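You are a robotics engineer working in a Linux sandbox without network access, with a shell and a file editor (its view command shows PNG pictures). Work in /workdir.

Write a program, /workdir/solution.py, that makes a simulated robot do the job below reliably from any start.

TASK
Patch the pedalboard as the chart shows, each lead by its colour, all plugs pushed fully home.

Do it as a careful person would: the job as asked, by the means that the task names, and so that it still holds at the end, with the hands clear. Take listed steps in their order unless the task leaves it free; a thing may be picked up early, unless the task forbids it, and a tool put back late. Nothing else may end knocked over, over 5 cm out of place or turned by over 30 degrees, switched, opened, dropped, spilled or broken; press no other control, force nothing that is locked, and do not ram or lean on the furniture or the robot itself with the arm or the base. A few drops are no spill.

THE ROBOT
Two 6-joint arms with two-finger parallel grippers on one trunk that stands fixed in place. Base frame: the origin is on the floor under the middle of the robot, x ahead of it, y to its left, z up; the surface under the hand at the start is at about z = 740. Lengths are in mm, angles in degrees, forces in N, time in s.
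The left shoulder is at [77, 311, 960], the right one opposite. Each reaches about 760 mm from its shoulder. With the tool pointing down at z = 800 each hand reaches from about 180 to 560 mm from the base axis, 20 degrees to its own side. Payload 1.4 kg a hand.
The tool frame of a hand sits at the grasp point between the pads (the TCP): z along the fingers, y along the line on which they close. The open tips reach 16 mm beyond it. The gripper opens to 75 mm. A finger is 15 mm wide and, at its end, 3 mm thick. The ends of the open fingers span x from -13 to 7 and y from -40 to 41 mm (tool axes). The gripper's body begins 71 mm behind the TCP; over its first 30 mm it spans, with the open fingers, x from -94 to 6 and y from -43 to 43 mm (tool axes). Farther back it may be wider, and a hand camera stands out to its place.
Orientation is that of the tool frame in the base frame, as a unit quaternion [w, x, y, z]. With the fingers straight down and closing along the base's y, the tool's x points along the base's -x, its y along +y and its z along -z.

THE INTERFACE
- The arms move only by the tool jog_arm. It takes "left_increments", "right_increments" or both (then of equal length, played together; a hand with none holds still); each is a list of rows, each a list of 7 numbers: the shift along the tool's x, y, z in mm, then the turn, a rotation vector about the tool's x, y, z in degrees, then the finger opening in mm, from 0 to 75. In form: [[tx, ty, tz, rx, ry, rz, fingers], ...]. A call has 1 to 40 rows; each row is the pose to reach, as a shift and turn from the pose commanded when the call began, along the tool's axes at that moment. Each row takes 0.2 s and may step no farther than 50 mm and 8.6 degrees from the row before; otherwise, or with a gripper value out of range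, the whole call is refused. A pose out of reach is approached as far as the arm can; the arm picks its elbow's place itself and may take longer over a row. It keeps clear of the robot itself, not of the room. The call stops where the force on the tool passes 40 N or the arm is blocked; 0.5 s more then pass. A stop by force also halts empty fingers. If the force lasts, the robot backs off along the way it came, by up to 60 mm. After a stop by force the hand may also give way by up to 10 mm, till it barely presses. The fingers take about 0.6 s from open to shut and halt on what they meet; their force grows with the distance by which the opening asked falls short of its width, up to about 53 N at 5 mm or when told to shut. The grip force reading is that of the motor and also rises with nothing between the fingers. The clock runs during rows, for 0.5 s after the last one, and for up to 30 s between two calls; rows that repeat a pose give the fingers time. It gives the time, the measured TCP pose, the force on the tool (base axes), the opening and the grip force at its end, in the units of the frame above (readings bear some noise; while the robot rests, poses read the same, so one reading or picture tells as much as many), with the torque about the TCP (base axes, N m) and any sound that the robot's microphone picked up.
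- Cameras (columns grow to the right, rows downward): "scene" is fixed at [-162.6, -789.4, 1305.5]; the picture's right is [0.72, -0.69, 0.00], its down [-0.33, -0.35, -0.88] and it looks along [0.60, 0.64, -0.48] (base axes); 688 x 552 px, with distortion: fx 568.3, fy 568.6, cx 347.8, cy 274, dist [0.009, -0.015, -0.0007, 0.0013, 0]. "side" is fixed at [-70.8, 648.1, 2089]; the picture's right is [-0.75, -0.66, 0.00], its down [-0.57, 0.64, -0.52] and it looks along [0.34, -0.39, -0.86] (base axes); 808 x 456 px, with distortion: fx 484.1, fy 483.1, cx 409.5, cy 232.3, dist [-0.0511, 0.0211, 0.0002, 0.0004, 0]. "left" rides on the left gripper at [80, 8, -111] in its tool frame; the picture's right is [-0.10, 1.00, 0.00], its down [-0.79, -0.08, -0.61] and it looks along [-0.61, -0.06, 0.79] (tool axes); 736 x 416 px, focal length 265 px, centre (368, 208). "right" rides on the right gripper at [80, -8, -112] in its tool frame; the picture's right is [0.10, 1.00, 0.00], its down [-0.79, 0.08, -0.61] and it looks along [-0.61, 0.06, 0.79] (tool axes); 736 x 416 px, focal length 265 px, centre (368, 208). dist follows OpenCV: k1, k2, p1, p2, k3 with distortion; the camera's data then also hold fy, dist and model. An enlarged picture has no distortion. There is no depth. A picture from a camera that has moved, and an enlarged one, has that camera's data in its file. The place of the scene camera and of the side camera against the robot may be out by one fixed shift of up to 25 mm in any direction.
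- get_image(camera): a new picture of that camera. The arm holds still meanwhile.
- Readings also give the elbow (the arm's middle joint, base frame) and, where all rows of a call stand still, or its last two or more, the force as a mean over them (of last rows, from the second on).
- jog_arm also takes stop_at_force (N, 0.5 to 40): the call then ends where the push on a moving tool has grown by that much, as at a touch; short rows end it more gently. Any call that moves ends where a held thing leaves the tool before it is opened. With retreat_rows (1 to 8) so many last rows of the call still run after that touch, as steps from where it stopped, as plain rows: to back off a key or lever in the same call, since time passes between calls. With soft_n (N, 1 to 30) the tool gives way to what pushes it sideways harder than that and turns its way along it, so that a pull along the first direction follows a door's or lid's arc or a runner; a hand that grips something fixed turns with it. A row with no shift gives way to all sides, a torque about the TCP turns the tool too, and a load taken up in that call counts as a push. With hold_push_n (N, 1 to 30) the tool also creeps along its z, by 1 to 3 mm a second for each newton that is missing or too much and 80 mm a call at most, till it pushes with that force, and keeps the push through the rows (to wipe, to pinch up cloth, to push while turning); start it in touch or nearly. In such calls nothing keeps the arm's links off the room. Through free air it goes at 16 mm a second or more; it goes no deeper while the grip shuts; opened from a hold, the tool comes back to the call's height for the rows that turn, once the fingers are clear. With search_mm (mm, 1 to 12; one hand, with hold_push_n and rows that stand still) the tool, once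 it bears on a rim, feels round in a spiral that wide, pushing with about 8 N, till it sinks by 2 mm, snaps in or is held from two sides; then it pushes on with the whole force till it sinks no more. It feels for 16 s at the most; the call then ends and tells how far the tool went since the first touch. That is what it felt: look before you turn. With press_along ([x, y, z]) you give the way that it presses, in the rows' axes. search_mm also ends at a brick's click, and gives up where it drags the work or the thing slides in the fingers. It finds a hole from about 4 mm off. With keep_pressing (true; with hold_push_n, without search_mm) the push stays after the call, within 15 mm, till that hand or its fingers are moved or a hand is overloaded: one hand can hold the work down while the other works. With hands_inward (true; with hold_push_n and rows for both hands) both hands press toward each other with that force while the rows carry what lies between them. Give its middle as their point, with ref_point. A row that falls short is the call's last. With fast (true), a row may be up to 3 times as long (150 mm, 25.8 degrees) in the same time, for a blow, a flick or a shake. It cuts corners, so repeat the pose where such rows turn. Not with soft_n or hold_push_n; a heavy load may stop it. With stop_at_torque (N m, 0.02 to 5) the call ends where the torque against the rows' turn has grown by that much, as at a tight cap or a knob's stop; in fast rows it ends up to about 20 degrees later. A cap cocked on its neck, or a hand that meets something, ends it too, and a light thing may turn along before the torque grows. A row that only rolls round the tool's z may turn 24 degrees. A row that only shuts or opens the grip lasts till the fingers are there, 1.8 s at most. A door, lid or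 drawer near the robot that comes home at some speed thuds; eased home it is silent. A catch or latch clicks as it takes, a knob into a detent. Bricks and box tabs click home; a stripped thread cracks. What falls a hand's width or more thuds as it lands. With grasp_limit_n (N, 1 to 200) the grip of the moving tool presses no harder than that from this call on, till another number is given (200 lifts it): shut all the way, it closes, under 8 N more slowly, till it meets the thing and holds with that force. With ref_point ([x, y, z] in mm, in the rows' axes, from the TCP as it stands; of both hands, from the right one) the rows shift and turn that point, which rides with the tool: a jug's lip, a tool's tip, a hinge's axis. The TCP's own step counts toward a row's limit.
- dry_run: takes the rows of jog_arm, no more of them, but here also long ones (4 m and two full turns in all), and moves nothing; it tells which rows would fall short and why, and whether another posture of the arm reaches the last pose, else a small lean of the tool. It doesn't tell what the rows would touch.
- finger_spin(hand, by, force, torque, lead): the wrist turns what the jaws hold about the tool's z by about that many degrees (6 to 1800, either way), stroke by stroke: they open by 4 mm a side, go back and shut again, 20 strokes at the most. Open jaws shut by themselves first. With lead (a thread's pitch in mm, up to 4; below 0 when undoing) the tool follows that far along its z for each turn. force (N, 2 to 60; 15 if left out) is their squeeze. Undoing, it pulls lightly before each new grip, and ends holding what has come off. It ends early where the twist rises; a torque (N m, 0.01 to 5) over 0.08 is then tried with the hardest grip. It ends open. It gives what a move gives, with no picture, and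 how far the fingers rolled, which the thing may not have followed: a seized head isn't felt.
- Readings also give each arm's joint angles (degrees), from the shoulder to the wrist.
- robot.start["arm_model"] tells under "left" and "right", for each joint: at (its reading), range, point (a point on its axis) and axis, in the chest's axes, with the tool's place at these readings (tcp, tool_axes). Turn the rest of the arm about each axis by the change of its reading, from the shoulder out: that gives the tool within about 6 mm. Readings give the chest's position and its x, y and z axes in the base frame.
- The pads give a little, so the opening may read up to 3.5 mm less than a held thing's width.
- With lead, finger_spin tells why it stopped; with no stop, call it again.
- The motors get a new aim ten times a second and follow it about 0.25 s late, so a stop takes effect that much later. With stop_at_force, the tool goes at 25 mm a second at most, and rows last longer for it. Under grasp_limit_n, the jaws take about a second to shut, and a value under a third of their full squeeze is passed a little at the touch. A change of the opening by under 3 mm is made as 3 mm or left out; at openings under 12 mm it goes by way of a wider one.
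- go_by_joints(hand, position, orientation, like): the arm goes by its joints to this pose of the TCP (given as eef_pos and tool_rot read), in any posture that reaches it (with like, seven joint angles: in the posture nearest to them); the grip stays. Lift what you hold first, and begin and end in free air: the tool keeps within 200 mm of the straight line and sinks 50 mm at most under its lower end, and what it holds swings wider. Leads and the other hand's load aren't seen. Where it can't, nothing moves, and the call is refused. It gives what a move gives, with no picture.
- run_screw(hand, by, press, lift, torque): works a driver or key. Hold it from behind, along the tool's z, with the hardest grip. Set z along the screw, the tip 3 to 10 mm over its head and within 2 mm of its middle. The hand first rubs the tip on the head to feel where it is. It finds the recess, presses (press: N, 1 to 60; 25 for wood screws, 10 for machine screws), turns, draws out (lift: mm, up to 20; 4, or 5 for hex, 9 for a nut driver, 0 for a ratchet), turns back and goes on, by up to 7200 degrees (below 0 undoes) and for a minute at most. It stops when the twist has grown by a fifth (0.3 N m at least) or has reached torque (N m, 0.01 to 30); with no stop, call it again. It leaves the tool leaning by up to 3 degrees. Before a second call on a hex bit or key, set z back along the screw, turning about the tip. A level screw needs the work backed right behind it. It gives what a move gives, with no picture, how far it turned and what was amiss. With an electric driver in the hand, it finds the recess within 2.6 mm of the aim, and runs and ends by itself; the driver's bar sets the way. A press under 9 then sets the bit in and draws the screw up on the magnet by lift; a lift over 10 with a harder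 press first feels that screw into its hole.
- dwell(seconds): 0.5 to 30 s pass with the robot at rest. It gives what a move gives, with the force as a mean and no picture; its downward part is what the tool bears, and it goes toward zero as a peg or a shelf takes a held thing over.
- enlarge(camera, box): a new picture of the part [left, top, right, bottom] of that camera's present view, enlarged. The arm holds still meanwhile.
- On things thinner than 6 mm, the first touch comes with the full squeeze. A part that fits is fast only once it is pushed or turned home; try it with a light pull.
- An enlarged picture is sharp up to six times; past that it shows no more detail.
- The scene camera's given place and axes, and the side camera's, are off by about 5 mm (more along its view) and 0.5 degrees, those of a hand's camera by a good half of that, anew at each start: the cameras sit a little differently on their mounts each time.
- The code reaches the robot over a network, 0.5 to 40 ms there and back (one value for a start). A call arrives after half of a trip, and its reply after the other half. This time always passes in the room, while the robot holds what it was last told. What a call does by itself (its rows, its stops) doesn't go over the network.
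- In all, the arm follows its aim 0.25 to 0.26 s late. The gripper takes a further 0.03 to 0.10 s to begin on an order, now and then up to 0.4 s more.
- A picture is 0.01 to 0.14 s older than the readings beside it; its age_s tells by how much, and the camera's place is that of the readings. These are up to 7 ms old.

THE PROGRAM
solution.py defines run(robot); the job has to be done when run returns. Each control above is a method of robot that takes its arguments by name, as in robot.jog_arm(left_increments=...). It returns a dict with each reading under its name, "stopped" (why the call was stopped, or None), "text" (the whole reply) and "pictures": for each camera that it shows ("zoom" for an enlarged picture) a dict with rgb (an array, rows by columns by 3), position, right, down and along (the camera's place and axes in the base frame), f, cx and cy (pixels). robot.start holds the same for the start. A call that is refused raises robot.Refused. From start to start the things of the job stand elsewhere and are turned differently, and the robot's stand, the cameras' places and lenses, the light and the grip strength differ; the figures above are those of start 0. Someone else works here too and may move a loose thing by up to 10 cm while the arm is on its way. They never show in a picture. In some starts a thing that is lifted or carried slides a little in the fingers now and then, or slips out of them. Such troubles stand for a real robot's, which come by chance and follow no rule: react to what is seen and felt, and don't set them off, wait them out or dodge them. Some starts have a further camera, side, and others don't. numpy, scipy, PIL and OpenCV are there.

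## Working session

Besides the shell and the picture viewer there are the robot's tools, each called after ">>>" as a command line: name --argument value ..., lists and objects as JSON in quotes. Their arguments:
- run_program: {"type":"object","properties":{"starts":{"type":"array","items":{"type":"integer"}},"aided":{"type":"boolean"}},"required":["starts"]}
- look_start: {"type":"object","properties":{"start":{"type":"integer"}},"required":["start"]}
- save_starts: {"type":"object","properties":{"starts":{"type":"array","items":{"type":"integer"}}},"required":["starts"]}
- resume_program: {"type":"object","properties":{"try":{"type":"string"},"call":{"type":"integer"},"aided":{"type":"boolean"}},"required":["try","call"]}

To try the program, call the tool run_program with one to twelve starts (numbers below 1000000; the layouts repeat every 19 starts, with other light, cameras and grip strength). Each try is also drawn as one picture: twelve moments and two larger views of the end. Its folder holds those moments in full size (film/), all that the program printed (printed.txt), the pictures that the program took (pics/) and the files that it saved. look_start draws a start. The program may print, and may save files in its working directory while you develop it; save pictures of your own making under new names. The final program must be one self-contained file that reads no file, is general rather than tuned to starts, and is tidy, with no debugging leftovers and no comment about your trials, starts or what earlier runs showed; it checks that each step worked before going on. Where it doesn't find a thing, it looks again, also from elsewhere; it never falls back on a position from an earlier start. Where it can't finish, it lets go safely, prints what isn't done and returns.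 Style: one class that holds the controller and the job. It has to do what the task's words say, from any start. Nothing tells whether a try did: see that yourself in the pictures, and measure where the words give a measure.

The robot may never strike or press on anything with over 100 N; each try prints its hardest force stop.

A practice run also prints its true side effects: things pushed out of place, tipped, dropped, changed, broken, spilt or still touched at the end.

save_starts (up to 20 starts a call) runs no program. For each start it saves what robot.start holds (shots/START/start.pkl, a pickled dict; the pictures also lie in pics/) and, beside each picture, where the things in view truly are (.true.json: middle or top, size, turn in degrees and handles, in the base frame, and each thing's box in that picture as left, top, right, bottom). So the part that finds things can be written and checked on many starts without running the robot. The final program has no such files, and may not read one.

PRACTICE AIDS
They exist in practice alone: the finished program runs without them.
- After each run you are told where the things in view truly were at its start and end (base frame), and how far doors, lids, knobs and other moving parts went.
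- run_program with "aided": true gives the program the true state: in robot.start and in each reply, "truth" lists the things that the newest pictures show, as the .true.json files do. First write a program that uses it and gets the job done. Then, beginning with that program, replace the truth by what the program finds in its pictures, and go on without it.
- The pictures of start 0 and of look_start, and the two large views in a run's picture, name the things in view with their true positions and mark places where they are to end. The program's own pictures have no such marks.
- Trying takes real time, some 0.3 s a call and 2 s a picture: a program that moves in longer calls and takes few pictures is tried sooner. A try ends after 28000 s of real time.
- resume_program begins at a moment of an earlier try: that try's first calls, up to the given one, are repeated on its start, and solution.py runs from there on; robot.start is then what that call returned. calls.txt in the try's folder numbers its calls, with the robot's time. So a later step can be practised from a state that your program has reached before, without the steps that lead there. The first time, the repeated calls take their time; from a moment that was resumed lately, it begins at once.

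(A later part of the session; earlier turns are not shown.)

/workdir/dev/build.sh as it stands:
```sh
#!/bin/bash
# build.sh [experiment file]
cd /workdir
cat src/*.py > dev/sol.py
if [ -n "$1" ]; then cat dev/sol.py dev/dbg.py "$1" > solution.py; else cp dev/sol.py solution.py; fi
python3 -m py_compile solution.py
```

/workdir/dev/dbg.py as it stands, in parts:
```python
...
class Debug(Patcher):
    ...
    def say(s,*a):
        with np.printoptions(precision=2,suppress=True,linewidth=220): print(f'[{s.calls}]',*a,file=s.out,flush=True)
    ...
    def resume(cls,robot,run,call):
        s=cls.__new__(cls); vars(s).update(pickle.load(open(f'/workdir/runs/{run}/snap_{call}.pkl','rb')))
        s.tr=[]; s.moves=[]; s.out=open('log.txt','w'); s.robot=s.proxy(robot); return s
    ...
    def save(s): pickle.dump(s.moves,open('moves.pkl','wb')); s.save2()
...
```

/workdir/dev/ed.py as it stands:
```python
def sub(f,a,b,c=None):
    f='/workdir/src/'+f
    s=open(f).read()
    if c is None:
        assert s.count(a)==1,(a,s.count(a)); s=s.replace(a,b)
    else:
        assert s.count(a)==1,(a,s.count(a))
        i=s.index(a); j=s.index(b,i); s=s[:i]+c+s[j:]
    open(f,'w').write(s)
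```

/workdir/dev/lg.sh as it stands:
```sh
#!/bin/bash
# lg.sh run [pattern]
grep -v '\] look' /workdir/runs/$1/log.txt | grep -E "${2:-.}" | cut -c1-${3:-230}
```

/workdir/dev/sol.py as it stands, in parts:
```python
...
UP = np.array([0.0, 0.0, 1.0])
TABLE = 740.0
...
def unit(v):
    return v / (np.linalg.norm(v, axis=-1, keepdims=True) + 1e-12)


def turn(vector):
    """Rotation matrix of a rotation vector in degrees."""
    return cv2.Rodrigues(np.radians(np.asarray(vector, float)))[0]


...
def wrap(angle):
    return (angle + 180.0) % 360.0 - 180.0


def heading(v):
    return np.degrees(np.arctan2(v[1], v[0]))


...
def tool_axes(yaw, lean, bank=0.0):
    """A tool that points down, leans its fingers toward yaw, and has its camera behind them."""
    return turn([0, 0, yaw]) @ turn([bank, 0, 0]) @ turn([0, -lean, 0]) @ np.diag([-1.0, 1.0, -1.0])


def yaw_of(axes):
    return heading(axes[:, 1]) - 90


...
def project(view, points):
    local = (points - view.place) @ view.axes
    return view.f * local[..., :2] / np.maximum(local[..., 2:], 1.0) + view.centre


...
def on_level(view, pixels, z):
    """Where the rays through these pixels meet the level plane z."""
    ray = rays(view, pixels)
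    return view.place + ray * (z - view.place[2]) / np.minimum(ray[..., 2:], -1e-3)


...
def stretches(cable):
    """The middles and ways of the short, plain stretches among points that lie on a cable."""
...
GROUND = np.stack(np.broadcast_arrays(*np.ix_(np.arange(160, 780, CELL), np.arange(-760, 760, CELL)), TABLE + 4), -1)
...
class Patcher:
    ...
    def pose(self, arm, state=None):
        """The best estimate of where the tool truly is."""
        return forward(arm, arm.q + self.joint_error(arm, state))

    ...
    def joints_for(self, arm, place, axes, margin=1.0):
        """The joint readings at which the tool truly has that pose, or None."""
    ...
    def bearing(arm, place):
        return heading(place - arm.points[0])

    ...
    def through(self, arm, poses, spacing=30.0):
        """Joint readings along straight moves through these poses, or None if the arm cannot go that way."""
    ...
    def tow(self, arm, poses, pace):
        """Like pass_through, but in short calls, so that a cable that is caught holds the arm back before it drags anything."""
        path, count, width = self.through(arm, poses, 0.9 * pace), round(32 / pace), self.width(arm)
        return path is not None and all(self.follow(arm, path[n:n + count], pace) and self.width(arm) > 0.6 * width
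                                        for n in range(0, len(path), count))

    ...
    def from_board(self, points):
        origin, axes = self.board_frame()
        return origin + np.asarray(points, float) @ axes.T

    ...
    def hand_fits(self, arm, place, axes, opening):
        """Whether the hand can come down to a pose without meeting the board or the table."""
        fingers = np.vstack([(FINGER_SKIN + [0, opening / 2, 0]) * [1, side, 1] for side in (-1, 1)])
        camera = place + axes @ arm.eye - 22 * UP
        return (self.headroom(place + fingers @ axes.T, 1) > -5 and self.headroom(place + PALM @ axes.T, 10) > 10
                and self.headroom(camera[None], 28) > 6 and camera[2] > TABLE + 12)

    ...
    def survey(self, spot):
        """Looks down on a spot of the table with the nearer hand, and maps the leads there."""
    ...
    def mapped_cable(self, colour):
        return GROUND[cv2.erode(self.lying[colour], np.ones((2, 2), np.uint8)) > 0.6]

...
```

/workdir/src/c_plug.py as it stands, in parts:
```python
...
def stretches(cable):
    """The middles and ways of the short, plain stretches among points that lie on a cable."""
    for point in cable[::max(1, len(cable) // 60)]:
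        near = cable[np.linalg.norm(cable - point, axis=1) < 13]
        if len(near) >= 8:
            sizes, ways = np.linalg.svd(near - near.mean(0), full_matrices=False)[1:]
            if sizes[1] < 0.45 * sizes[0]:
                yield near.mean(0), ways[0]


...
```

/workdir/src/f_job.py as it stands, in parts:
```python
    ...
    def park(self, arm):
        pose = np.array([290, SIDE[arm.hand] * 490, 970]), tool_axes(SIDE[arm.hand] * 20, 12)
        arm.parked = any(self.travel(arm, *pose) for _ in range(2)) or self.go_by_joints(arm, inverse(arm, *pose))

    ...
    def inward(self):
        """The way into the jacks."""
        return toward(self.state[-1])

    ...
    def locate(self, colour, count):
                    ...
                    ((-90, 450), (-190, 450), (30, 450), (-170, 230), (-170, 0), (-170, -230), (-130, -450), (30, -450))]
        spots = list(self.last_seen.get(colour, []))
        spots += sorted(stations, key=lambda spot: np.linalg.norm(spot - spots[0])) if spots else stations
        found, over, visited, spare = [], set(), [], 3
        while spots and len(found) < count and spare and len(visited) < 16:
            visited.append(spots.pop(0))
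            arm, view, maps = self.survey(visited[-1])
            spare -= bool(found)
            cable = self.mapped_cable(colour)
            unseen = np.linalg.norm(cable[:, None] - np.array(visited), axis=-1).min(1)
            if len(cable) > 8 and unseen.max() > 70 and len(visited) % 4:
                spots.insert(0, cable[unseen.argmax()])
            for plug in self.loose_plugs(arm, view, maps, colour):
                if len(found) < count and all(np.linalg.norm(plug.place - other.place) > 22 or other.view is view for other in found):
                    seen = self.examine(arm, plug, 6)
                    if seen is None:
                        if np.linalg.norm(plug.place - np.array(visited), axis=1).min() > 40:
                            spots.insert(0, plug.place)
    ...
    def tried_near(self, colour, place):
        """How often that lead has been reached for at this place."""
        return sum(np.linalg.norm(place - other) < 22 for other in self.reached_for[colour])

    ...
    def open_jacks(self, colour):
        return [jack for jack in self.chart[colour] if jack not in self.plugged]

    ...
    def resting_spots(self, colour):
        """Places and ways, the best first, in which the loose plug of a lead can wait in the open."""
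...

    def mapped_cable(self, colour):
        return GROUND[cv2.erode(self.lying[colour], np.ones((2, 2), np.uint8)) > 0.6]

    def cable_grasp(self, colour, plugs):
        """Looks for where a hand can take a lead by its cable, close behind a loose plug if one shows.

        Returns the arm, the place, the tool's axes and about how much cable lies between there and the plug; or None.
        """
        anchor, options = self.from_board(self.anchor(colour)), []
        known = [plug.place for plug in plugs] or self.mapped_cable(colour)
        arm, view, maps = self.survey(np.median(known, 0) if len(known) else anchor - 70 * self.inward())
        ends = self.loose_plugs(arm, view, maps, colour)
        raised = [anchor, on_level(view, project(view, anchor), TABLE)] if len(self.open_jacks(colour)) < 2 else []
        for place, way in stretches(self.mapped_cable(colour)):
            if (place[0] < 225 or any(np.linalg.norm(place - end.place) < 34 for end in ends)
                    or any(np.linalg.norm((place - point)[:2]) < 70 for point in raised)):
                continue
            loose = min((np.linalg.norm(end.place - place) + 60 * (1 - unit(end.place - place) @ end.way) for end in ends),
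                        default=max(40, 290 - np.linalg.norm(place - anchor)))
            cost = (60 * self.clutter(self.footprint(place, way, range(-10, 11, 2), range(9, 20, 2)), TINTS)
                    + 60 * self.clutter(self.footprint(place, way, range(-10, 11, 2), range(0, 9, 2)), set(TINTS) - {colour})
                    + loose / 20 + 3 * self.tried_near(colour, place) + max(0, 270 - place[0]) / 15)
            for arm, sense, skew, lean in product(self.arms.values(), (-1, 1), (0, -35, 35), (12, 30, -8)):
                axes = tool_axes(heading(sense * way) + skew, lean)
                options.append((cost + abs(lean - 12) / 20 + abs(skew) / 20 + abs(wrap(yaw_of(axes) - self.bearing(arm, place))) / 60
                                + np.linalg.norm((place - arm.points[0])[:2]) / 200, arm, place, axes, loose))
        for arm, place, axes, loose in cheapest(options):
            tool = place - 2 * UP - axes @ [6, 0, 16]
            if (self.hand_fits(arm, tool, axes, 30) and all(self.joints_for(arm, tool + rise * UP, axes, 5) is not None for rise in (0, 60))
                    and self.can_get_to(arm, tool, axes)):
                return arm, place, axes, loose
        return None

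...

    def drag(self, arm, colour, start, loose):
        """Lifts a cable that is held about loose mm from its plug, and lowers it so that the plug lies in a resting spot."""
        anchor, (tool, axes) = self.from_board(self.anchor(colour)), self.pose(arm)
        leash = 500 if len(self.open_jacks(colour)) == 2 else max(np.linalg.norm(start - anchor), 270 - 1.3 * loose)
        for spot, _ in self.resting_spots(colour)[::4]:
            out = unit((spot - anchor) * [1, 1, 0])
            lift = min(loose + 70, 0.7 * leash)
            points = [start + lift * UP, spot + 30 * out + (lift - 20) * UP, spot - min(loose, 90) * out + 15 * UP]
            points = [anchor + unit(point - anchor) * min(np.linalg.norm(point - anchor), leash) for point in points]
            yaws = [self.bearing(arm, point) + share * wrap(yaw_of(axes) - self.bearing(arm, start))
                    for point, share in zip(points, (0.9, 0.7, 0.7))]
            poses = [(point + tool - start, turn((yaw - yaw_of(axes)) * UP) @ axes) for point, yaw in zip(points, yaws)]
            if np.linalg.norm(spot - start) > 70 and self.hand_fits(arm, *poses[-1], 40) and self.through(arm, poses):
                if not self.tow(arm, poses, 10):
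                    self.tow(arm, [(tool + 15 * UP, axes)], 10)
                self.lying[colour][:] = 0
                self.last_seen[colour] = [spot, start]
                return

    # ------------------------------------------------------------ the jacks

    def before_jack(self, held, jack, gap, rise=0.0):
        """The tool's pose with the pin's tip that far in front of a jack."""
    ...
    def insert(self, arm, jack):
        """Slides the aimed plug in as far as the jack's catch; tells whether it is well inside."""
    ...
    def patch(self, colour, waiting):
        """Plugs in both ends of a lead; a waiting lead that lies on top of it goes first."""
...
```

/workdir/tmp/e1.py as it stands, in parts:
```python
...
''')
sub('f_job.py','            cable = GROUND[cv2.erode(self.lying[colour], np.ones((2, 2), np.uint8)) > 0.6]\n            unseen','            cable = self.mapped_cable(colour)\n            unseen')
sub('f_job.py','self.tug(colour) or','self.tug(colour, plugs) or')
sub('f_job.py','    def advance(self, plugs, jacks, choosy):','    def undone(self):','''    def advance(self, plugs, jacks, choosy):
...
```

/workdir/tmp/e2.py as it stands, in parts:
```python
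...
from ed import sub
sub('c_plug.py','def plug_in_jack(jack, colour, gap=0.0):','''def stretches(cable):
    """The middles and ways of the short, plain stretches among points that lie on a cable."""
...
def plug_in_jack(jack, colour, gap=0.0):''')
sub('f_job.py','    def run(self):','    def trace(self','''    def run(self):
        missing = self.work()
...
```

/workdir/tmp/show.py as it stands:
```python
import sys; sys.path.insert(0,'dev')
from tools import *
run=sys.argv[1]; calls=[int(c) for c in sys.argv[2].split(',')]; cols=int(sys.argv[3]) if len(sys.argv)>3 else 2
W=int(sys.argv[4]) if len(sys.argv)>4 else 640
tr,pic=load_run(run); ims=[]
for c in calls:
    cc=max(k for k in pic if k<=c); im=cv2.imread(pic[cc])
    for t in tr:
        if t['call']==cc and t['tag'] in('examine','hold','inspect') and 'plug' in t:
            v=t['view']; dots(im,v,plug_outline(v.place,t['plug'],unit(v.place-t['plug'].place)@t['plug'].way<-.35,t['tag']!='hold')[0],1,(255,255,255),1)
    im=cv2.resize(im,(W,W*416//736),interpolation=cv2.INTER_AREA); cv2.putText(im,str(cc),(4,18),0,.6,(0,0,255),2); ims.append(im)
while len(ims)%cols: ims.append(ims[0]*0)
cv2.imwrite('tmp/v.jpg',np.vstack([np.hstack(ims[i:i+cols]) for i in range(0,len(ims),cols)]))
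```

View /workdir/runs/036_start28/film.png

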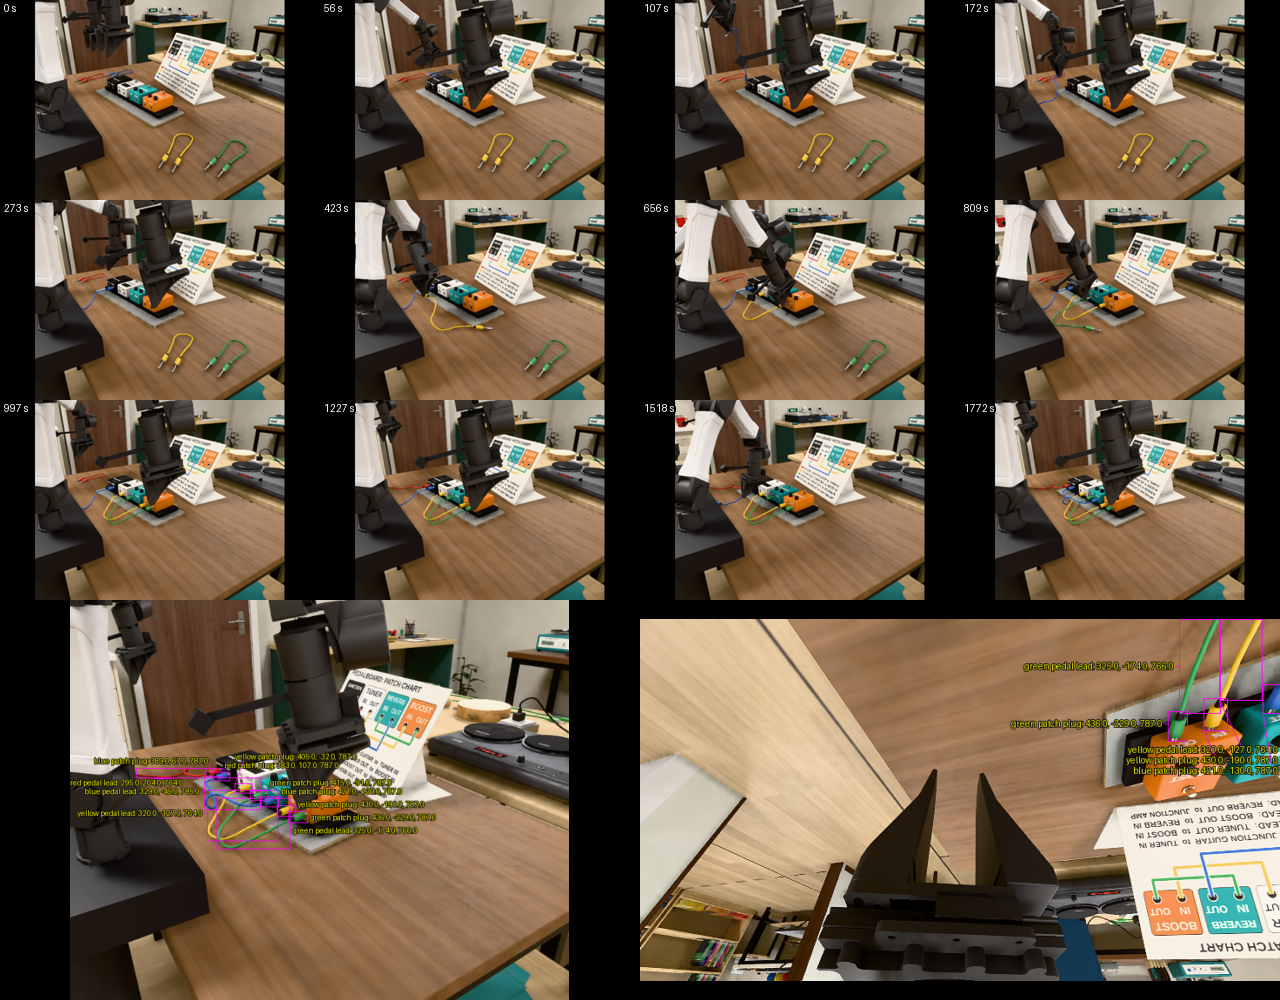

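```bash
cd /workdir && sed -n '/^\[1789\]/,/^\[187[0-9]\]/p' runs/036_start28/log.txt | cut -c1-330 | awk '/rehearsal/{n++; if(n%3!=1) next} {print}' | head -30; python3 tmp/show.py 036_start28 1944,1948,2038,2042,2137,2141 2 600
```

```text
[1789] look hand=left
[1789] examine place=[200.01 326.51 748.91] yaw=122.6 slope=0.53 score=0.9 share=0.77 crossed=0
[1789] located colour=red plugs=[(array([200., 327., 749.]), 123)] over=set()
[1790] rehearsal text=left hand would fall short: row 22.. (row 22: the arm would meet the robot's body; short by 2.0 mm and 5.0 degrees; no clear posture reaches the last pose from here) count=28
[1793] rehearsal text=left hand would fall short: row 31.. (row 31: the arm would meet the robot's body; short by 9.0 mm and 1.0 degrees; no clear posture reaches the last pose from here) count=33
[1796] rehearsal text=left hand would fall short: row 5.. (row 5: the arm would meet the robot's body; short by 5.0 mm and 3.0 degrees; no clear posture reaches the last pose from here) count=31
[1799] rehearsal text=left hand would fall short: row 9.. (row 9: the arm would meet the robot's body; short by 18.0 mm and 13.0 degrees; no clear posture reaches the last pose from here) count=13
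[1802] rehearsal text=left hand would fall short: row 32.. (row 32: the arm would meet the robot's body; short by 14.0 mm and 0.0 degrees; no clear posture reaches the last pose from here) count=35
[1805] rehearsal text=left hand would fall short: row 14.. (row 14: the arm would meet the robot's body; short by 32.0 mm and 2.0 degrees; no clear posture reaches the last pose from here; it does with the tool turned by [ count=17
[1808] rehearsal text=left hand would fall short: row 28.. (row 28: the arm would meet the robot's body; short by 8.0 mm and 0.0 degrees; no clear posture reaches the last pose from here; it does with the tool turned by [- count=29
[1811] rehearsal text=left hand would fall short: row 5.. (row 5: the arm would meet the robot's body; short by 5.0 mm and 4.0 degrees; no clear posture reaches the last pose from here) count=35
[1814] rehearsal text=left hand would fall short: row 8.. (row 8: the arm would meet the robot's body; short by 14.0 mm and 10.0 degrees; no clear posture reaches the last pose from here) count=13
[1817] rehearsal text=left hand would fall short: row 29.. (row 29: the arm would meet the robot's body; short by 3.0 mm and 0.0 degrees; no clear posture reaches the last pose from here) count=32
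[1820] rehearsal text=left hand would fall short: row 2.. (row 2: the arm would meet the robot's body; short by 5.0 mm and 1.0 degrees; no clear posture reaches the last pose from here; it does with the tool turned by [-15 count=4
[1823] rehearsal text=left hand would fall short: row 15 (row 15: the arm would meet the robot's body; short by 16.0 mm and 0.0 degrees; no clear posture reaches the last pose from here; it does with the tool turned by [-1 count=15
[1824] no way start=[230.97 293.37 901.58] stop=[200.01 326.51 900.  ]
[1826] rehearsal text=left hand would fall short: row 7.. (row 7: the arm would meet the robot's body; short by 15.0 mm and 2.0 degrees; no clear posture reaches the last pose from here; it does with the tool turned by [-2 count=10
[1829] rehearsal text=left hand would fall short: row 5.. (row 5: the arm would meet the robot's body; short by 4.0 mm and 1.0 degrees; no clear posture reaches the last pose from here; it does with the tool turned by [-1. count=13
[1829] no way start=[230.97 293.37 901.58] stop=[200.01 326.51 900.  ]
[1833] look hand=left
[1836] rehearsal text=left hand would fall short: row 24.. (row 24: the arm would meet the robot's body; short by 4.0 mm and 5.0 degrees; no clear posture reaches the last pose from here) count=28
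[1839] rehearsal text=left hand would fall short: row 5.. (row 5: the arm would meet the robot's body; short by 7.0 mm and 6.0 degrees; no clear posture reaches the last pose from here) count=24
[1842] rehearsal text=left hand would fall short: row 29.. (row 29: the arm would meet the robot's body; short by 6.0 mm and 0.0 degrees; no clear posture reaches the last pose from here) count=31
[1845] rehearsal text=left hand would fall short: row 4.. (row 4: the arm would meet the robot's body; short by 19.0 mm and 5.0 degrees; no clear posture reaches the last pose from here) count=28
[1848] rehearsal text=left hand would fall short: row 8.. (row 8: the arm would meet the robot's body; short by 14.0 mm and 9.0 degrees; no clear posture reaches the last pose from here) count=13
[1851] rehearsal text=left hand would fall short: row 27.. (row 27: the arm would meet the robot's body; short by 8.0 mm and 0.0 degrees; no clear posture reaches the last pose from here; it does with the tool turned by [- count=29
[1854] rehearsal text=left hand would fall short: row 12.. (row 12: the arm would meet the robot's body; short by 7.0 mm and 6.0 degrees; no clear posture reaches the last pose from here) count=24
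[1857] rehearsal text=left hand would fall short: row 32.. (row 32: the arm would meet the robot's body; short by 18.0 mm and 1.0 degrees; no clear posture reaches the last pose from here) count=34
[1860] rehearsal text=left hand would fall short: row 4.. (row 4: the arm would meet the robot's body; short by 18.0 mm and 5.0 degrees; no clear posture reaches the last pose from here) count=26
[1863] rehearsal text=left hand would fall short: row 8.. (row 8: the arm would meet the robot's body; short by 4.0 mm and 3.0 degrees; no clear posture reaches the last pose from here) count=13
pictures 81 82
```

View /workdir/tmp/v.jpg

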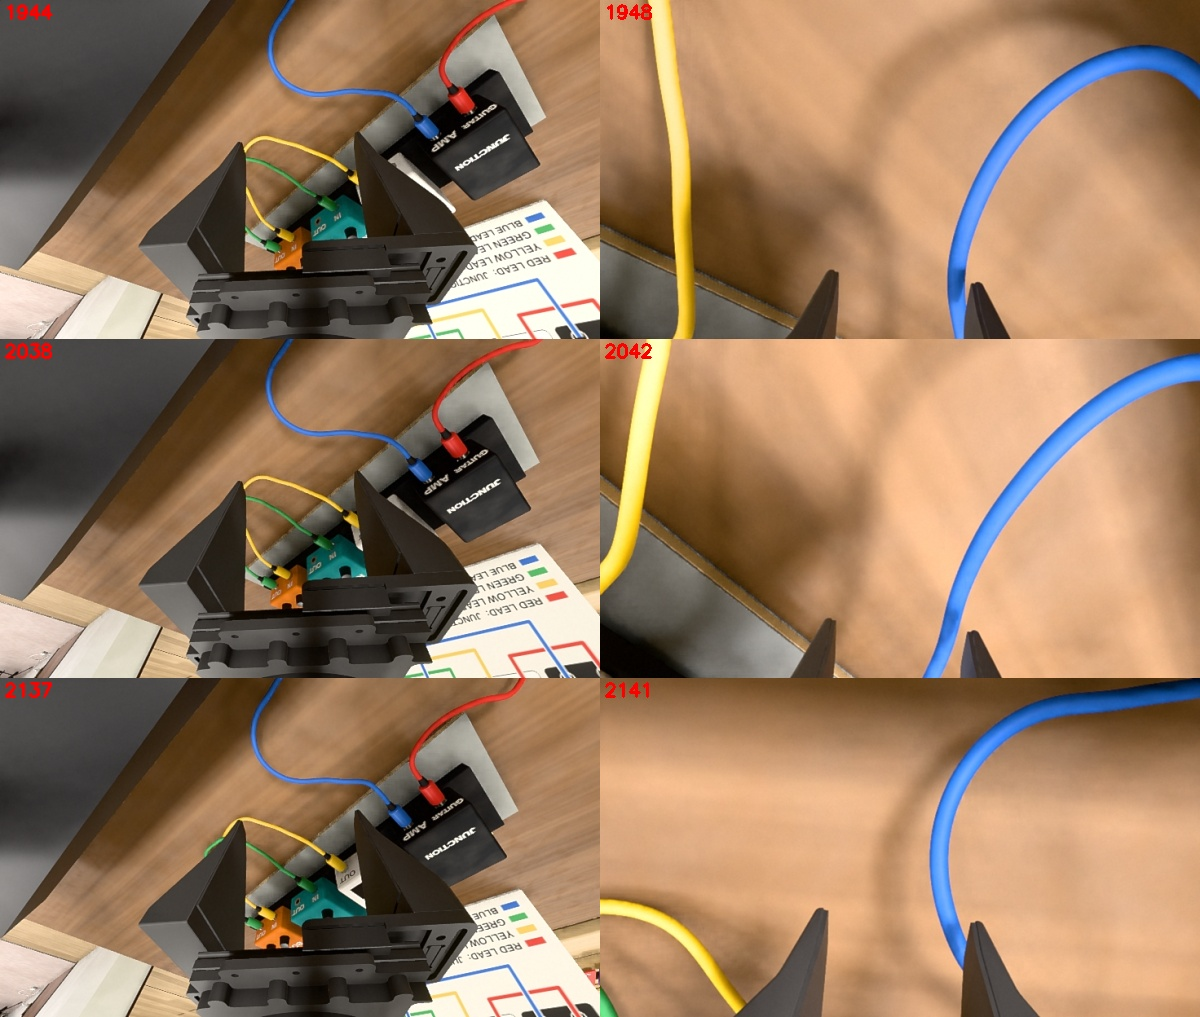

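```bash
cd /workdir && cat > tmp/r1.py <<'EOF'
def run(robot):
    d=Debug.resume(robot,'035_start28',1755); d.cap=3200
    try:
        arm,view,maps=d.survey(np.array([260,280,747.]))
        anchor=d.from_board(d.anchor('red')); d.say('anchor',anchor,on_level(view, project(view, anchor), TABLE),d.pose(arm)[0])
        for place,way in list(stretches(d.mapped_cable('red')))[::3]:
            out=[]
            for a,sense,skew,lean in product(d.arms.values(),(-1,1),(0,-35,35),(12,30,-8)):
                axes=tool_axes(heading(sense*way)+skew,lean); tool=place-2*UP-axes@[6,0,16]
                if all(d.joints_for(a,tool+r*UP,axes,5) is not None for r in (0,60)):
                    out.append((a.hand[0],int(yaw_of(axes)),lean,int(d.hand_fits(a,tool,axes,30))))
            d.say(place,int(heading(way)),out)
    finally: d.save()
EOF
dev/build.sh tmp/r1.py
```

```text
(no output)
```

>>> resume_program --try "035_start28" --call 1755 --aided true

```text
start 28: the program ran to its end; ended at 1199 s after 8 calls; force stops 0; side effects: none; picture: runs/037_start28/film.png
truly, at the start (base frame, mm): red pedal lead middle [407.0, 406.0, 743.0]; red patch plug middle [297.0, 392.0, 747.0], turned -72.0 degrees; red patch plug middle [310.0, 352.0, 747.0], turned -72.0 degrees; yellow pedal lead middle [421.0, -446.0, 743.0]; yellow patch plug middle [319.0, -491.0, 747.0], turned -55.0 degrees; yellow patch plug middle [343.0, -525.0, 747.0], turned -55.0 degrees; green pedal lead middle [541.0, -568.0, 743.0]; green patch plug middle [430.0, -578.0, 747.0], turned -74.0 degrees; green patch plug middle [442.0, -618.0, 747.0], turned -74.0 degrees; blue pedal lead middle [599.0, 395.0, 743.0]; blue patch plug middle [488.0, 390.0, 747.0], turned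 -77.0 degrees; blue patch plug middle [498.0, 349.0, 747.0], turned -77.0 degrees; pedalboard middle [462.0, -53.0, 789.0], turned -81.0 degrees; patching work board middle [447.0, -55.0, 751.0], turned -81.0 degrees
truly, at the end (base frame, mm): red pedal lead middle [293.0, 203.0, 765.0]; red patch plug middle [382.0, 107.0, 787.0], turned -81.0 degrees; red patch plug middle [192.0, 335.0, 747.0], turned 32.0 degrees; yellow pedal lead middle [318.0, -127.0, 764.0]; yellow patch plug middle [427.0, -189.0, 787.0], turned 99.0 degrees; yellow patch plug middle [403.0, -32.0, 787.0], turned 99.0 degrees; green pedal lead middle [323.0, -173.0, 766.0]; green patch plug middle [434.0, -229.0, 787.0], turned 99.0 degrees; green patch plug middle [413.0, -91.0, 787.0], turned 99.0 degrees; blue pedal lead middle [241.0, 27.0, 775.0]; blue patch plug middle [138.0, 123.0, 747.0], turned 39.0 degrees; blue patch plug middle [388.0, 67.0, 787.0], turned -82.0 degrees; pedalboard middle [466.0, -52.0, 789.0], turned -81.0 degrees; patching work board middle [451.0, -54.0, 751.0], turned -81.0 degrees
```

```bash
cd /workdir && grep -v rehearsal runs/037_start28/log.txt | cut -c1-300 | head -40
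```

```text
[1763] look hand=left
[1763] anchor [352.79 103.68 786.83] [387.88  64.02 740.  ] [261.06 280.67 900.22]
[1763] [202.41 329.48 744.  ] 110 [('l', -69, -8, 1), ('l', -104, -8, 1), ('l', -34, -8, 1), ('l', -249, 12, 1), ('l', -249, -8, 1), ('l', 75, -8, 1)]
[1763] [204.08 327.3  744.  ] 119 [('l', -60, -8, 1), ('l', -95, 12, 1), ('l', -95, -8, 1), ('l', -25, -8, 1), ('l', -240, 12, 1), ('l', -240, -8, 1), ('l', 84, -8, 1)]
[1763] [204.38 326.67 744.  ] -59 [('l', -239, 12, 1), ('l', -239, -8, 1), ('l', 85, -8, 1), ('l', -59, -8, 1), ('l', -94, 12, 1), ('l', -94, -8, 1), ('l', -24, -8, 1)]
[1763] [335.   111.25 744.  ] 90 [('l', -90, 12, 0), ('l', -90, 30, 0), ('l', -90, -8, 0), ('l', -125, 12, 0), ('l', -125, 30, 0), ('l', -125, -8, 0), ('l', -54, 12, 0), ('l', -54, 30, 0), ('l', -54, -8, 0), ('l', 55, 12, 0), ('l', 55, 30, 0), ('l', 55, -8, 0), ('r', -54, 12, 0), ('r', -54, -8, 0), 
[1763] [335.71 126.61 744.  ] 85 [('l', -94, 12, 0), ('l', -94, 30, 0), ('l', -94, -8, 0), ('l', -129, 12, 0), ('l', -129, 30, 0), ('l', -129, -8, 0), ('l', -59, 12, 0), ('l', -59, 30, 0), ('l', -59, -8, 0), ('l', 85, -8, 0), ('l', 50, 12, 0), ('l', 50, 30, 0), ('l', 50, -8, 0), ('r', -59, -8, 0), (
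[1763] [336.5  133.33 744.  ] 81 [('l', -98, 12, 0), ('l', -98, 30, 0), ('l', -98, -8, 0), ('l', -133, 12, 0), ('l', -133, -8, 0), ('l', -63, 12, 0), ('l', -63, 30, 0), ('l', -63, -8, 0), ('l', 81, 12, 0), ('l', 81, -8, 0), ('l', 46, 12, 0), ('l', 46, 30, 0), ('l', 46, -8, 0), ('r', 81, 12, 0), ('r'
[1763] [348.06  76.67 744.  ] -46 [('l', -46, 12, 0), ('l', -46, 30, 0), ('l', -46, -8, 0), ('l', -81, 12, 0), ('l', -81, 30, 0), ('l', -81, -8, 0), ('l', -11, 12, 0), ('l', -11, 30, 0), ('l', -11, -8, 0), ('r', -226, 12, 0), ('r', -226, 30, 0), ('r', -226, -8, 0), ('r', -261, 12, 0), ('r', -261, 30
[1763] [361.43  70.83 744.  ] -10 [('l', -155, -8, 0), ('l', -10, 12, 0), ('l', -10, 30, 0), ('l', -10, -8, 0), ('l', -45, 12, 0), ('l', -45, 30, 0), ('l', -45, -8, 0), ('l', 24, 12, 0), ('l', 24, 30, 0), ('l', 24, -8, 0), ('r', -190, -8, 0), ('r', -225, 12, 0), ('r', -225, 30, 0), ('r', -225, -8, 0
[1763] [364.06  70.73 744.  ] -3 [('l', -148, 12, 0), ('l', -148, -8, 0), ('l', -3, 12, 0), ('l', -3, 30, 0), ('l', -3, -8, 0), ('l', -38, 12, 0), ('l', -38, 30, 0), ('l', -38, -8, 0), ('l', 31, 12, 0), ('l', 31, 30, 0), ('l', 31, -8, 0), ('r', -218, 12, 0), ('r', -218, 30, 0), ('r', -218, -8, 0), (
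[1763] [367.78  70.83 744.  ] 2 [('l', -142, 12, 0), ('l', -142, -8, 0), ('l', 2, 12, 0), ('l', 2, 30, 0), ('l', 2, -8, 0), ('l', -32, 12, 0), ('l', -32, 30, 0), ('l', -32, -8, 0), ('l', 37, 12, 0), ('l', 37, 30, 0), ('l', 37, -8, 0), ('r', -212, 12, 0), ('r', -212, 30, 0), ('r', -212, -8, 0), ('r',
[1763] [371.74  70.76 744.  ] 7 [('l', -137, 12, 0), ('l', -137, 30, 0), ('l', -137, -8, 0), ('l', 7, 12, 0), ('l', 7, 30, 0), ('l', 7, -8, 0), ('l', -27, 12, 0), ('l', -27, 30, 0), ('l', -27, -8, 0), ('l', 42, 12, 0), ('l', 42, 30, 0), ('l', 42, -8, 0), ('r', -207, 12, 0), ('r', -207, -8, 0), ('r',
[1763] [375.5   71.33 744.  ] 5 [('l', -139, 12, 0), ('l', -139, -8, 0), ('l', 5, 12, 0), ('l', 5, 30, 0), ('l', 5, -8, 0), ('l', -29, 12, 0), ('l', -29, 30, 0), ('l', -29, -8, 0), ('l', 40, 12, 0), ('l', 40, 30, 0), ('l', 40, -8, 0), ('r', -209, 12, 0), ('r', -209, -8, 0), ('r', 5, 12, 0), ('r', 5,
```

```bash
cd /workdir && cat > tmp/e3.py <<'EOF'
import sys; sys.path.insert(0,'dev')
from ed import sub
sub('f_job.py','    def mapped_cable(self, colour):','    def cable_grasp(','')
sub('f_job.py','            cable = self.mapped_cable(colour)\n            unseen','            cable = GROUND[cv2.erode(self.lying[colour], np.ones((2, 2), np.uint8)) > 0.6]\n            unseen')
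sub('f_job.py','or self.mapped_cable(colour)','or GROUND[self.lying[colour] > 0.5]')
sub('f_job.py','stretches(self.mapped_cable(colour))','stretches(GROUND[self.lying[colour] > 0.5])')
sub('f_job.py','''+ loose / 20 + 3 * self.tried_near(colour, place) + max(0, 270 - place[0]) / 15)''','''+ loose / 20 + 3 * self.tried_near(colour, place) + max(0, 250 - place[0]) / 15
                    + bool(raised) * max(0, 150 - np.linalg.norm(place - anchor)) / 8)''')
sub('c_plug.py','len(cable) // 60','len(cable) // 80')
EOF
python3 tmp/e3.py
cat > tmp/r1.py <<'EOF'
def run(robot):
    d=Debug.resume(robot,'035_start28',1755); d.cap=3200
    try:
        d.patch('red',[]); d.patch('blue',[])
        for arm in d.arms.values(): d.park(arm)
    finally: d.save()
EOF
dev/build.sh tmp/r1.py
```

```text
(no output)
```

>>> resume_program --try "035_start28" --call 1755 --aided true

```text
start 28: the program crashed; ended at 2163 s after 1445 calls; force stops 0; side effects: none; picture: runs/038_start28/film.png
truly, at the start (base frame, mm): red pedal lead middle [407.0, 406.0, 743.0]; red patch plug middle [297.0, 392.0, 747.0], turned -72.0 degrees; red patch plug middle [310.0, 352.0, 747.0], turned -72.0 degrees; yellow pedal lead middle [421.0, -446.0, 743.0]; yellow patch plug middle [319.0, -491.0, 747.0], turned -55.0 degrees; yellow patch plug middle [343.0, -525.0, 747.0], turned -55.0 degrees; green pedal lead middle [541.0, -568.0, 743.0]; green patch plug middle [430.0, -578.0, 747.0], turned -74.0 degrees; green patch plug middle [442.0, -618.0, 747.0], turned -74.0 degrees; blue pedal lead middle [599.0, 395.0, 743.0]; blue patch plug middle [488.0, 390.0, 747.0], turned -77.0 degrees; blue patch plug middle [498.0, 349.0, 747.0], turned -77.0 degrees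; pedalboard middle [462.0, -53.0, 789.0], turned -81.0 degrees; patching work board middle [447.0, -55.0, 751.0], turned -81.0 degrees
truly, at the end (base frame, mm): red pedal lead middle [359.0, 36.0, 799.0]; red patch plug middle [383.0, 107.0, 787.0], turned -80.0 degrees; red patch plug middle [398.0, 8.0, 787.0], turned -81.0 degrees; yellow pedal lead middle [319.0, -127.0, 764.0]; yellow patch plug middle [428.0, -190.0, 787.0], turned 99.0 degrees; yellow patch plug middle [404.0, -32.0, 787.0], turned 99.0 degrees; green pedal lead middle [323.0, -173.0, 765.0]; green patch plug middle [435.0, -229.0, 787.0], turned 98.0 degrees; green patch plug middle [414.0, -91.0, 787.0], turned 99.0 degrees; blue pedal lead middle [300.0, 127.0, 784.0]; blue patch plug middle [180.0, 167.0, 748.0], turned -102.0 degrees; blue patch plug middle [389.0, 67.0, 787.0], turned -82.0 degrees; pedalboard middle [467.0, -52.0, 789.0], turned -81.0 degrees; patching work board middle [452.0, -54.0, 751.0], turned -81.0 degrees
Traceback (most recent call last):
  File "solution.py", line 1934, in run
    d.patch('red',[]); d.patch('blue',[])
                       ~~~~~~~^^^^^^^^^^^
  File "solution.py", line 1811, in patch
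    elif not (self.advance(plugs, jacks, choosy=True) or self.tug(colour, plugs) or self.advance(plugs, jacks, choosy=False)):
                                                         ~~~~~~~~^^^^^^^^^^^^^^^
  File "solution.py", line 1496, in tug
    grasp = self.cable_grasp(colour, plugs)
  File "solution.py", line 1470, in cable_grasp
    arm, view, maps = self.survey(np.median(known, 0) if len(known) else anchor - 70 * self.inward())
                      ~~~~~~~~~~~^^^^^^^^^^^^^^^^^^^^^^^^^^^^^^^^^^^^^^^^^^^^^^^^^^^^^^^^^^^^^^^^^^^^
  File "solution.py", line 1146, in survey
    self.take_turn(arm.hand)
    ~~~~~~~~~~~~~~^^^^^^^^^^
  File "solution.py", line 1044, in take_turn
    self.park(other)
    ~~~~~~~~~^^^^^^^
  File "solution.py", line 1049, in park
    arm.parked = any(self.travel(arm, *pose) for _ in range(2)) or self.go_by_joints(arm, inverse(arm, *pose))
                 ~~~^^^^^^^^^^^^^^^^^^^^^^^^^^^^^^^^^^^^^^^^^^^
  File "solution.py", line 1049, in <genexpr>
    arm.parked = any(self.travel(arm, *pose) for _ in range(2)) or self.go_by_joints(arm, inverse(arm, *pose))
                     ~~~~~~~~~~~^^^^^^^^^^^^
  File "solution.py", line 1025, in travel
    path = self.route(arm, place, axes)
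  File "solution.py", line 1011, in route
    path = self.through(arm, poses)
  File "solution.py", line 948, in through
    return path if self.rehearse((arm, self.orders_for(arm, path))) else None
                   ~~~~~~~~~~~~~^^^^^^^^^^^^^^^^^^^^^^^^^^^^^^^^^^^
  File "solution.py", line 816, in rehearse
    reply = self.robot.dry_run(**{arm.hand + "_increments": rows_for(arm, np.array(orders)[picks]) for arm, orders in tracks})
  File "solution.py", line 1922, in f
    if s.calls>getattr(s,'cap',1e9): raise RuntimeError('call cap')
                                     ^^^^^^^^^^^^^^^^^^^^^^^^^^^^^^
RuntimeError: call cap
```

```bash
cd /workdir && dev/lg.sh 038_start28 'located|tug|plan|lay |no way|stage|held back|inspect|picked' 200 | head -60
```

```text
[1789] located colour=red plugs=[(array([200., 326., 749.]), 123)] over=set()
[1814] no way start=[234.18 291.36 900.99] stop=[200.24 326.47 900.  ]
[1819] no way start=[234.18 291.36 900.99] stop=[200.24 326.47 900.  ]
[1824] tug hand=left place=[248.09 273.24 744.  ] yaw=-34.79 loose=72.48
[1836] tugging w=3.5
[1866] held back strain=[ 0.52  1.89  0.   -3.3  -0.89  0.04] place=[339.49 181.79 790.61]
[1909] located colour=red plugs=[(array([224., 256., 748.]), 154)] over=set()
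[1928] picked w=13.0 F=[1.9 0.1 3.6] place=[-1.88 -0.    8.53] way=[0.98 0.   0.2 ] sense=-1 lean=-12 pinned=False
[1940] stage place=[292.96 276.08 746.9 ] way=59.68 springs=(0, -18, 18)
[1973] located colour=red plugs=[(array([286., 281., 750.]), 113)] over=set()
[1998] picked w=12.7 F=[ 0.  -0.3  3.5] place=[ 0.05  0.   11.  ] way=[ 0.94 -0.   -0.35] sense=-1 lean=20 pinned=False
[2010] stage place=[298.  246.5 746.9] way=59.68 springs=(0, -18, 18)
[2035] located colour=red plugs=[(array([281., 270., 748.]), 108)] over=set()
[2039] plan hand=right colour=red lean=37 jack=2
[2064] picked w=13.0 F=[-2.2 -3.2  1.4] place=[-0.86  0.   15.92] way=[-0.8  0.   0.6] sense=1 lean=37 pinned=False
[2220] inspect jack=2 gap=-0.27 share=0.73 place=[-17.53  -0.14   0.38] way=[1.   0.   0.01]
[2294] located colour=blue plugs=[] over=set()
[2302] tug hand=right place=[250.  -31.7 744. ] yaw=0.0 loose=137.15
[2314] tugging w=3.5
[2388] located colour=blue plugs=[] over=set()
[2411] tug hand=left place=[233.15 -16.3  744.  ] yaw=-8.77 loose=133.01
[2423] tugging w=3.8
[2500] located colour=blue plugs=[] over=set()
[2513] tug hand=right place=[270.67 -17.6  744.  ] yaw=54.41 loose=160.79
[2570] located colour=blue plugs=[(array([185., 100., 749.]), 115)] over=set()
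[2681] tug hand=right place=[275.31 -74.45 744.  ] yaw=-0.97 loose=121.29
[2711] located colour=blue plugs=[(array([185., 104., 752.]), 114)] over=set()
[2847] tug hand=right place=[247.93 -76.9  744.  ] yaw=-19.94 loose=104.06
[2877] located colour=blue plugs=[(array([185., 103., 747.]), 115)] over=set()
[2988] tug hand=left place=[227.69 -60.67 744.  ] yaw=-52.46 loose=102.34
[3000] tugging w=4.3
[3081] located colour=blue plugs=[(array([196., 170., 747.]), 177)] over=set()
[3104] located colour=blue plugs=[(array([196., 171., 752.]), -176)] over=set()
[3200] located colour=blue plugs=[] over=set()
```

```bash
cd /workdir && cat > tmp/e4.py <<'EOF'
import sys; sys.path.insert(0,'dev')
from ed import sub
sub('f_job.py','    def drag(self, arm, colour, start, loose):','    # ------------------------------------------------------------ the jacks','''    def drag(self, arm, colour, start, loose):
        """Lifts a cable that is held about loose mm from its plug, which draws that in, and lowers it toward a resting spot."""
        anchor, (tool, axes) = self.from_board(self.anchor(colour)), self.pose(arm)
        tied = len(self.open_jacks(colour)) < 2
        leash = max(np.linalg.norm(start - anchor), 270 - 1.3 * loose) if tied else 500
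        lift = min(loose + 70, leash)
        for spot, _ in self.resting_spots(colour)[::4]:
            out = unit((spot - anchor) * [1, 1, 0])
            points = [start + 0.7 * lift * UP, (anchor - 45 * self.inward() + 15 * out if tied else start) + lift * UP,
                      spot + 30 * out + (lift - 20) * UP, spot - min(loose, 60) * out + 15 * UP]
            points = [anchor + unit(point - anchor) * min(np.linalg.norm(point - anchor), leash) for point in points]
            yaws = [self.bearing(arm, point) + share * wrap(yaw_of(axes) - self.bearing(arm, start))
                    for point, share in zip(points, (0.9, 0.8, 0.7, 0.7))]
            poses = [(point + tool - start, turn((yaw - yaw_of(axes)) * UP) @ axes) for point, yaw in zip(points, yaws)]
            if np.linalg.norm(spot - start) > 70 and self.hand_fits(arm, *poses[-1], 40) and self.through(arm, poses):
                if not self.tow(arm, poses, 10):
                    self.tow(arm, [(tool + 15 * UP, axes)], 10)
                self.lying[colour][:] = 0
                self.last_seen[colour] = [(spot + anchor) / 2 - 40 * self.inward(), start]
                return

''')
EOF
python3 tmp/e4.py
cat > tmp/r1.py <<'EOF'
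def run(robot):
    d=Debug.resume(robot,'035_start28',1755); d.cap=3200
    try:
        d.patch('blue',[]); d.patch('red',[]); 
        for arm in d.arms.values(): d.park(arm)
    finally: d.save()
EOF
dev/build.sh tmp/r1.py
```

```text
(no output)
```

>>> resume_program --try "035_start28" --call 1755 --aided true

```text
start 28: the program crashed; ended at 2475 s after 1445 calls; force stops 0; side effects: pb blue lead a is still touched; pb red lead is still touched; picture: runs/039_start28/film.png
truly, at the start (base frame, mm): red pedal lead middle [407.0, 406.0, 743.0]; red patch plug middle [297.0, 392.0, 747.0], turned -72.0 degrees; red patch plug middle [310.0, 352.0, 747.0], turned -72.0 degrees; yellow pedal lead middle [421.0, -446.0, 743.0]; yellow patch plug middle [319.0, -491.0, 747.0], turned -55.0 degrees; yellow patch plug middle [343.0, -525.0, 747.0], turned -55.0 degrees; green pedal lead middle [541.0, -568.0, 743.0]; green patch plug middle [430.0, -578.0, 747.0], turned -74.0 degrees; green patch plug middle [442.0, -618.0, 747.0], turned -74.0 degrees; blue pedal lead middle [599.0, 395.0, 743.0]; blue patch plug middle [488.0, 390.0, 747.0], turned -77.0 degrees; blue patch plug middle [498.0, 349.0, 747.0], turned -77.0 degrees; pedalboard middle [462.0, -53.0, 789.0], turned -81.0 degrees; patching work board middle [447.0, -55.0, 751.0], turned -81.0 degrees
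truly, at the end (base frame, mm): red pedal lead middle [335.0, 171.0, 846.0]; red patch plug middle [382.0, 107.0, 787.0], turned -81.0 degrees; red patch plug middle [255.0, 269.0, 838.0], turned 75.0 degrees; yellow pedal lead middle [318.0, -127.0, 764.0]; yellow patch plug middle [427.0, -189.0, 787.0], turned 99.0 degrees; yellow patch plug middle [403.0, -32.0, 787.0], turned 99.0 degrees; green pedal lead middle [323.0, -173.0, 766.0]; green patch plug middle [434.0, -229.0, 787.0], turned 98.0 degrees; green patch plug middle [413.0, -91.0, 787.0], turned 99.0 degrees; blue pedal lead middle [226.0, 43.0, 778.0]; blue patch plug middle [84.0, 45.0, 692.0], turned -67.0 degrees; blue patch plug middle [388.0, 67.0, 787.0], turned -82.0 degrees; pedalboard middle [466.0, -52.0, 789.0], turned -81.0 degrees; patching work board middle [451.0, -54.0, 751.0], turned -81.0 degrees
Traceback (most recent call last):
  File "solution.py", line 1936, in run
    d.patch('blue',[]); d.patch('red',[]);
                        ~~~~~~~^^^^^^^^^^
  File "solution.py", line 1813, in patch
    elif not (self.advance(plugs, jacks, choosy=True) or self.tug(colour, plugs) or self.advance(plugs, jacks, choosy=False)):
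                                                         ~~~~~~~~^^^^^^^^^^^^^^^
  File "solution.py", line 1518, in tug
    self.drag(arm, colour, place, loose)
    ~~~~~~~~~^^^^^^^^^^^^^^^^^^^^^^^^^^^
  File "solution.py", line 1537, in drag
    if not self.tow(arm, poses, 10):
           ~~~~~~~~^^^^^^^^^^^^^^^^
  File "solution.py", line 957, in tow
    return path is not None and all(self.follow(arm, path[n:n + count], pace) and self.width(arm) > 0.6 * width
                                ~~~^^^^^^^^^^^^^^^^^^^^^^^^^^^^^^^^^^^^^^^^^^^^^^^^^^^^^^^^^^^^^^^^^^^^^^^^^^^^
  File "solution.py", line 957, in <genexpr>
    return path is not None and all(self.follow(arm, path[n:n + count], pace) and self.width(arm) > 0.6 * width
                                    ~~~~~~~~~~~^^^^^^^^^^^^^^^^^^^^^^^^^^^^^^
  File "solution.py", line 886, in follow
    if not self.sweep((arm, self.orders_for(arm, path)), pace=pace):
           ~~~~~~~~~~^^^^^^^^^^^^^^^^^^^^^^^^^^^^^^^^^^^^^^^^^^^^^^
  File "solution.py", line 872, in sweep
    return self.rehearse(*tracks) and self.send(*tracks)
           ~~~~~~~~~~~~~^^^^^^^^^
  File "solution.py", line 816, in rehearse
    reply = self.robot.dry_run(**{arm.hand + "_increments": rows_for(arm, np.array(orders)[picks]) for arm, orders in tracks})
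  File "solution.py", line 1924, in f
    if s.calls>getattr(s,'cap',1e9): raise RuntimeError('call cap')
                                     ^^^^^^^^^^^^^^^^^^^^^^^^^^^^^^
RuntimeError: call cap
```

```bash
cd /workdir && dev/lg.sh 039_start28 'located|tug|plan|lay |no way|stage|held back|inspect|picked' 200 | head -60
```

```text
[1829] located colour=blue plugs=[] over=set()
[1837] tug hand=right place=[247.41 -32.13 744.  ] yaw=1.34 loose=136.08
[1849] tugging w=3.5
[1928] located colour=blue plugs=[] over=set()
[1941] tug hand=left place=[230.1  -15.58 744.  ] yaw=-10.76 loose=132.03
[1953] tugging w=3.8
[1987] held back strain=[-0.63  0.    0.02  0.    4.19 -0.32] place=[349.25 192.33 851.12]
[2086] located colour=blue plugs=[] over=set()
[2094] tug hand=left place=[226.25  80.   744.  ] yaw=-11.24 loose=149.14
[2178] located colour=blue plugs=[] over=set()
[2186] tug hand=left place=[225.93  80.09 744.  ] yaw=-7.95 loose=148.82
[2270] located colour=blue plugs=[] over=set()
[2278] tug hand=left place=[250.9  65.  744. ] yaw=-20.32 loose=173.25
[2290] tugging w=0.0
[2364] located colour=blue plugs=[] over=set()
[2372] tug hand=left place=[272.29  58.44 744.  ] yaw=-51.1 loose=227.6
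[2447] located colour=blue plugs=[] over=set()
[2455] tug hand=left place=[246.06  67.31 744.  ] yaw=-21.1 loose=168.69
[2467] tugging w=0.0
[2541] located colour=blue plugs=[] over=set()
[2549] tug hand=left place=[272.71  56.56 744.  ] yaw=-51.1 loose=225.93
[2625] located colour=blue plugs=[] over=set()
[2633] tug hand=left place=[248.3  64.  744. ] yaw=-20.39 loose=170.83
[2645] tugging w=0.0
[2719] located colour=blue plugs=[] over=set()
[2727] tug hand=left place=[271.85  55.19 744.  ] yaw=-49.86 loose=227.51
[2802] located colour=blue plugs=[] over=set()
[2810] tug hand=left place=[246.4  63.1 744. ] yaw=-19.76 loose=253.6
[2822] tugging w=0.0
[2896] located colour=blue plugs=[] over=set()
[2904] tug hand=left place=[275.1   53.33 744.  ] yaw=-48.39 loose=224.02
[2980] located colour=blue plugs=[] over=set()
[2988] tug hand=left place=[248.3  61.5 744. ] yaw=-20.39 loose=248.59
[3000] tugging w=0.5
[3074] located colour=blue plugs=[] over=set()
[3087] tug hand=left place=[225.3  65.2 744. ] yaw=-42.25 loose=149.12
[3099] tugging w=0.0
[3119] located colour=red plugs=[(array([199., 328., 748.]), 123)] over=set()
[3144] no way start=[203.16 355.31 900.29] stop=[198.79 327.61 900.  ]
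[3149] no way start=[203.16 355.31 900.29] stop=[198.79 327.61 900.  ]
[3154] tug hand=left place=[244.41 276.76 744.  ] yaw=-34.79 loose=70.08
[3166] tugging w=3.5
```

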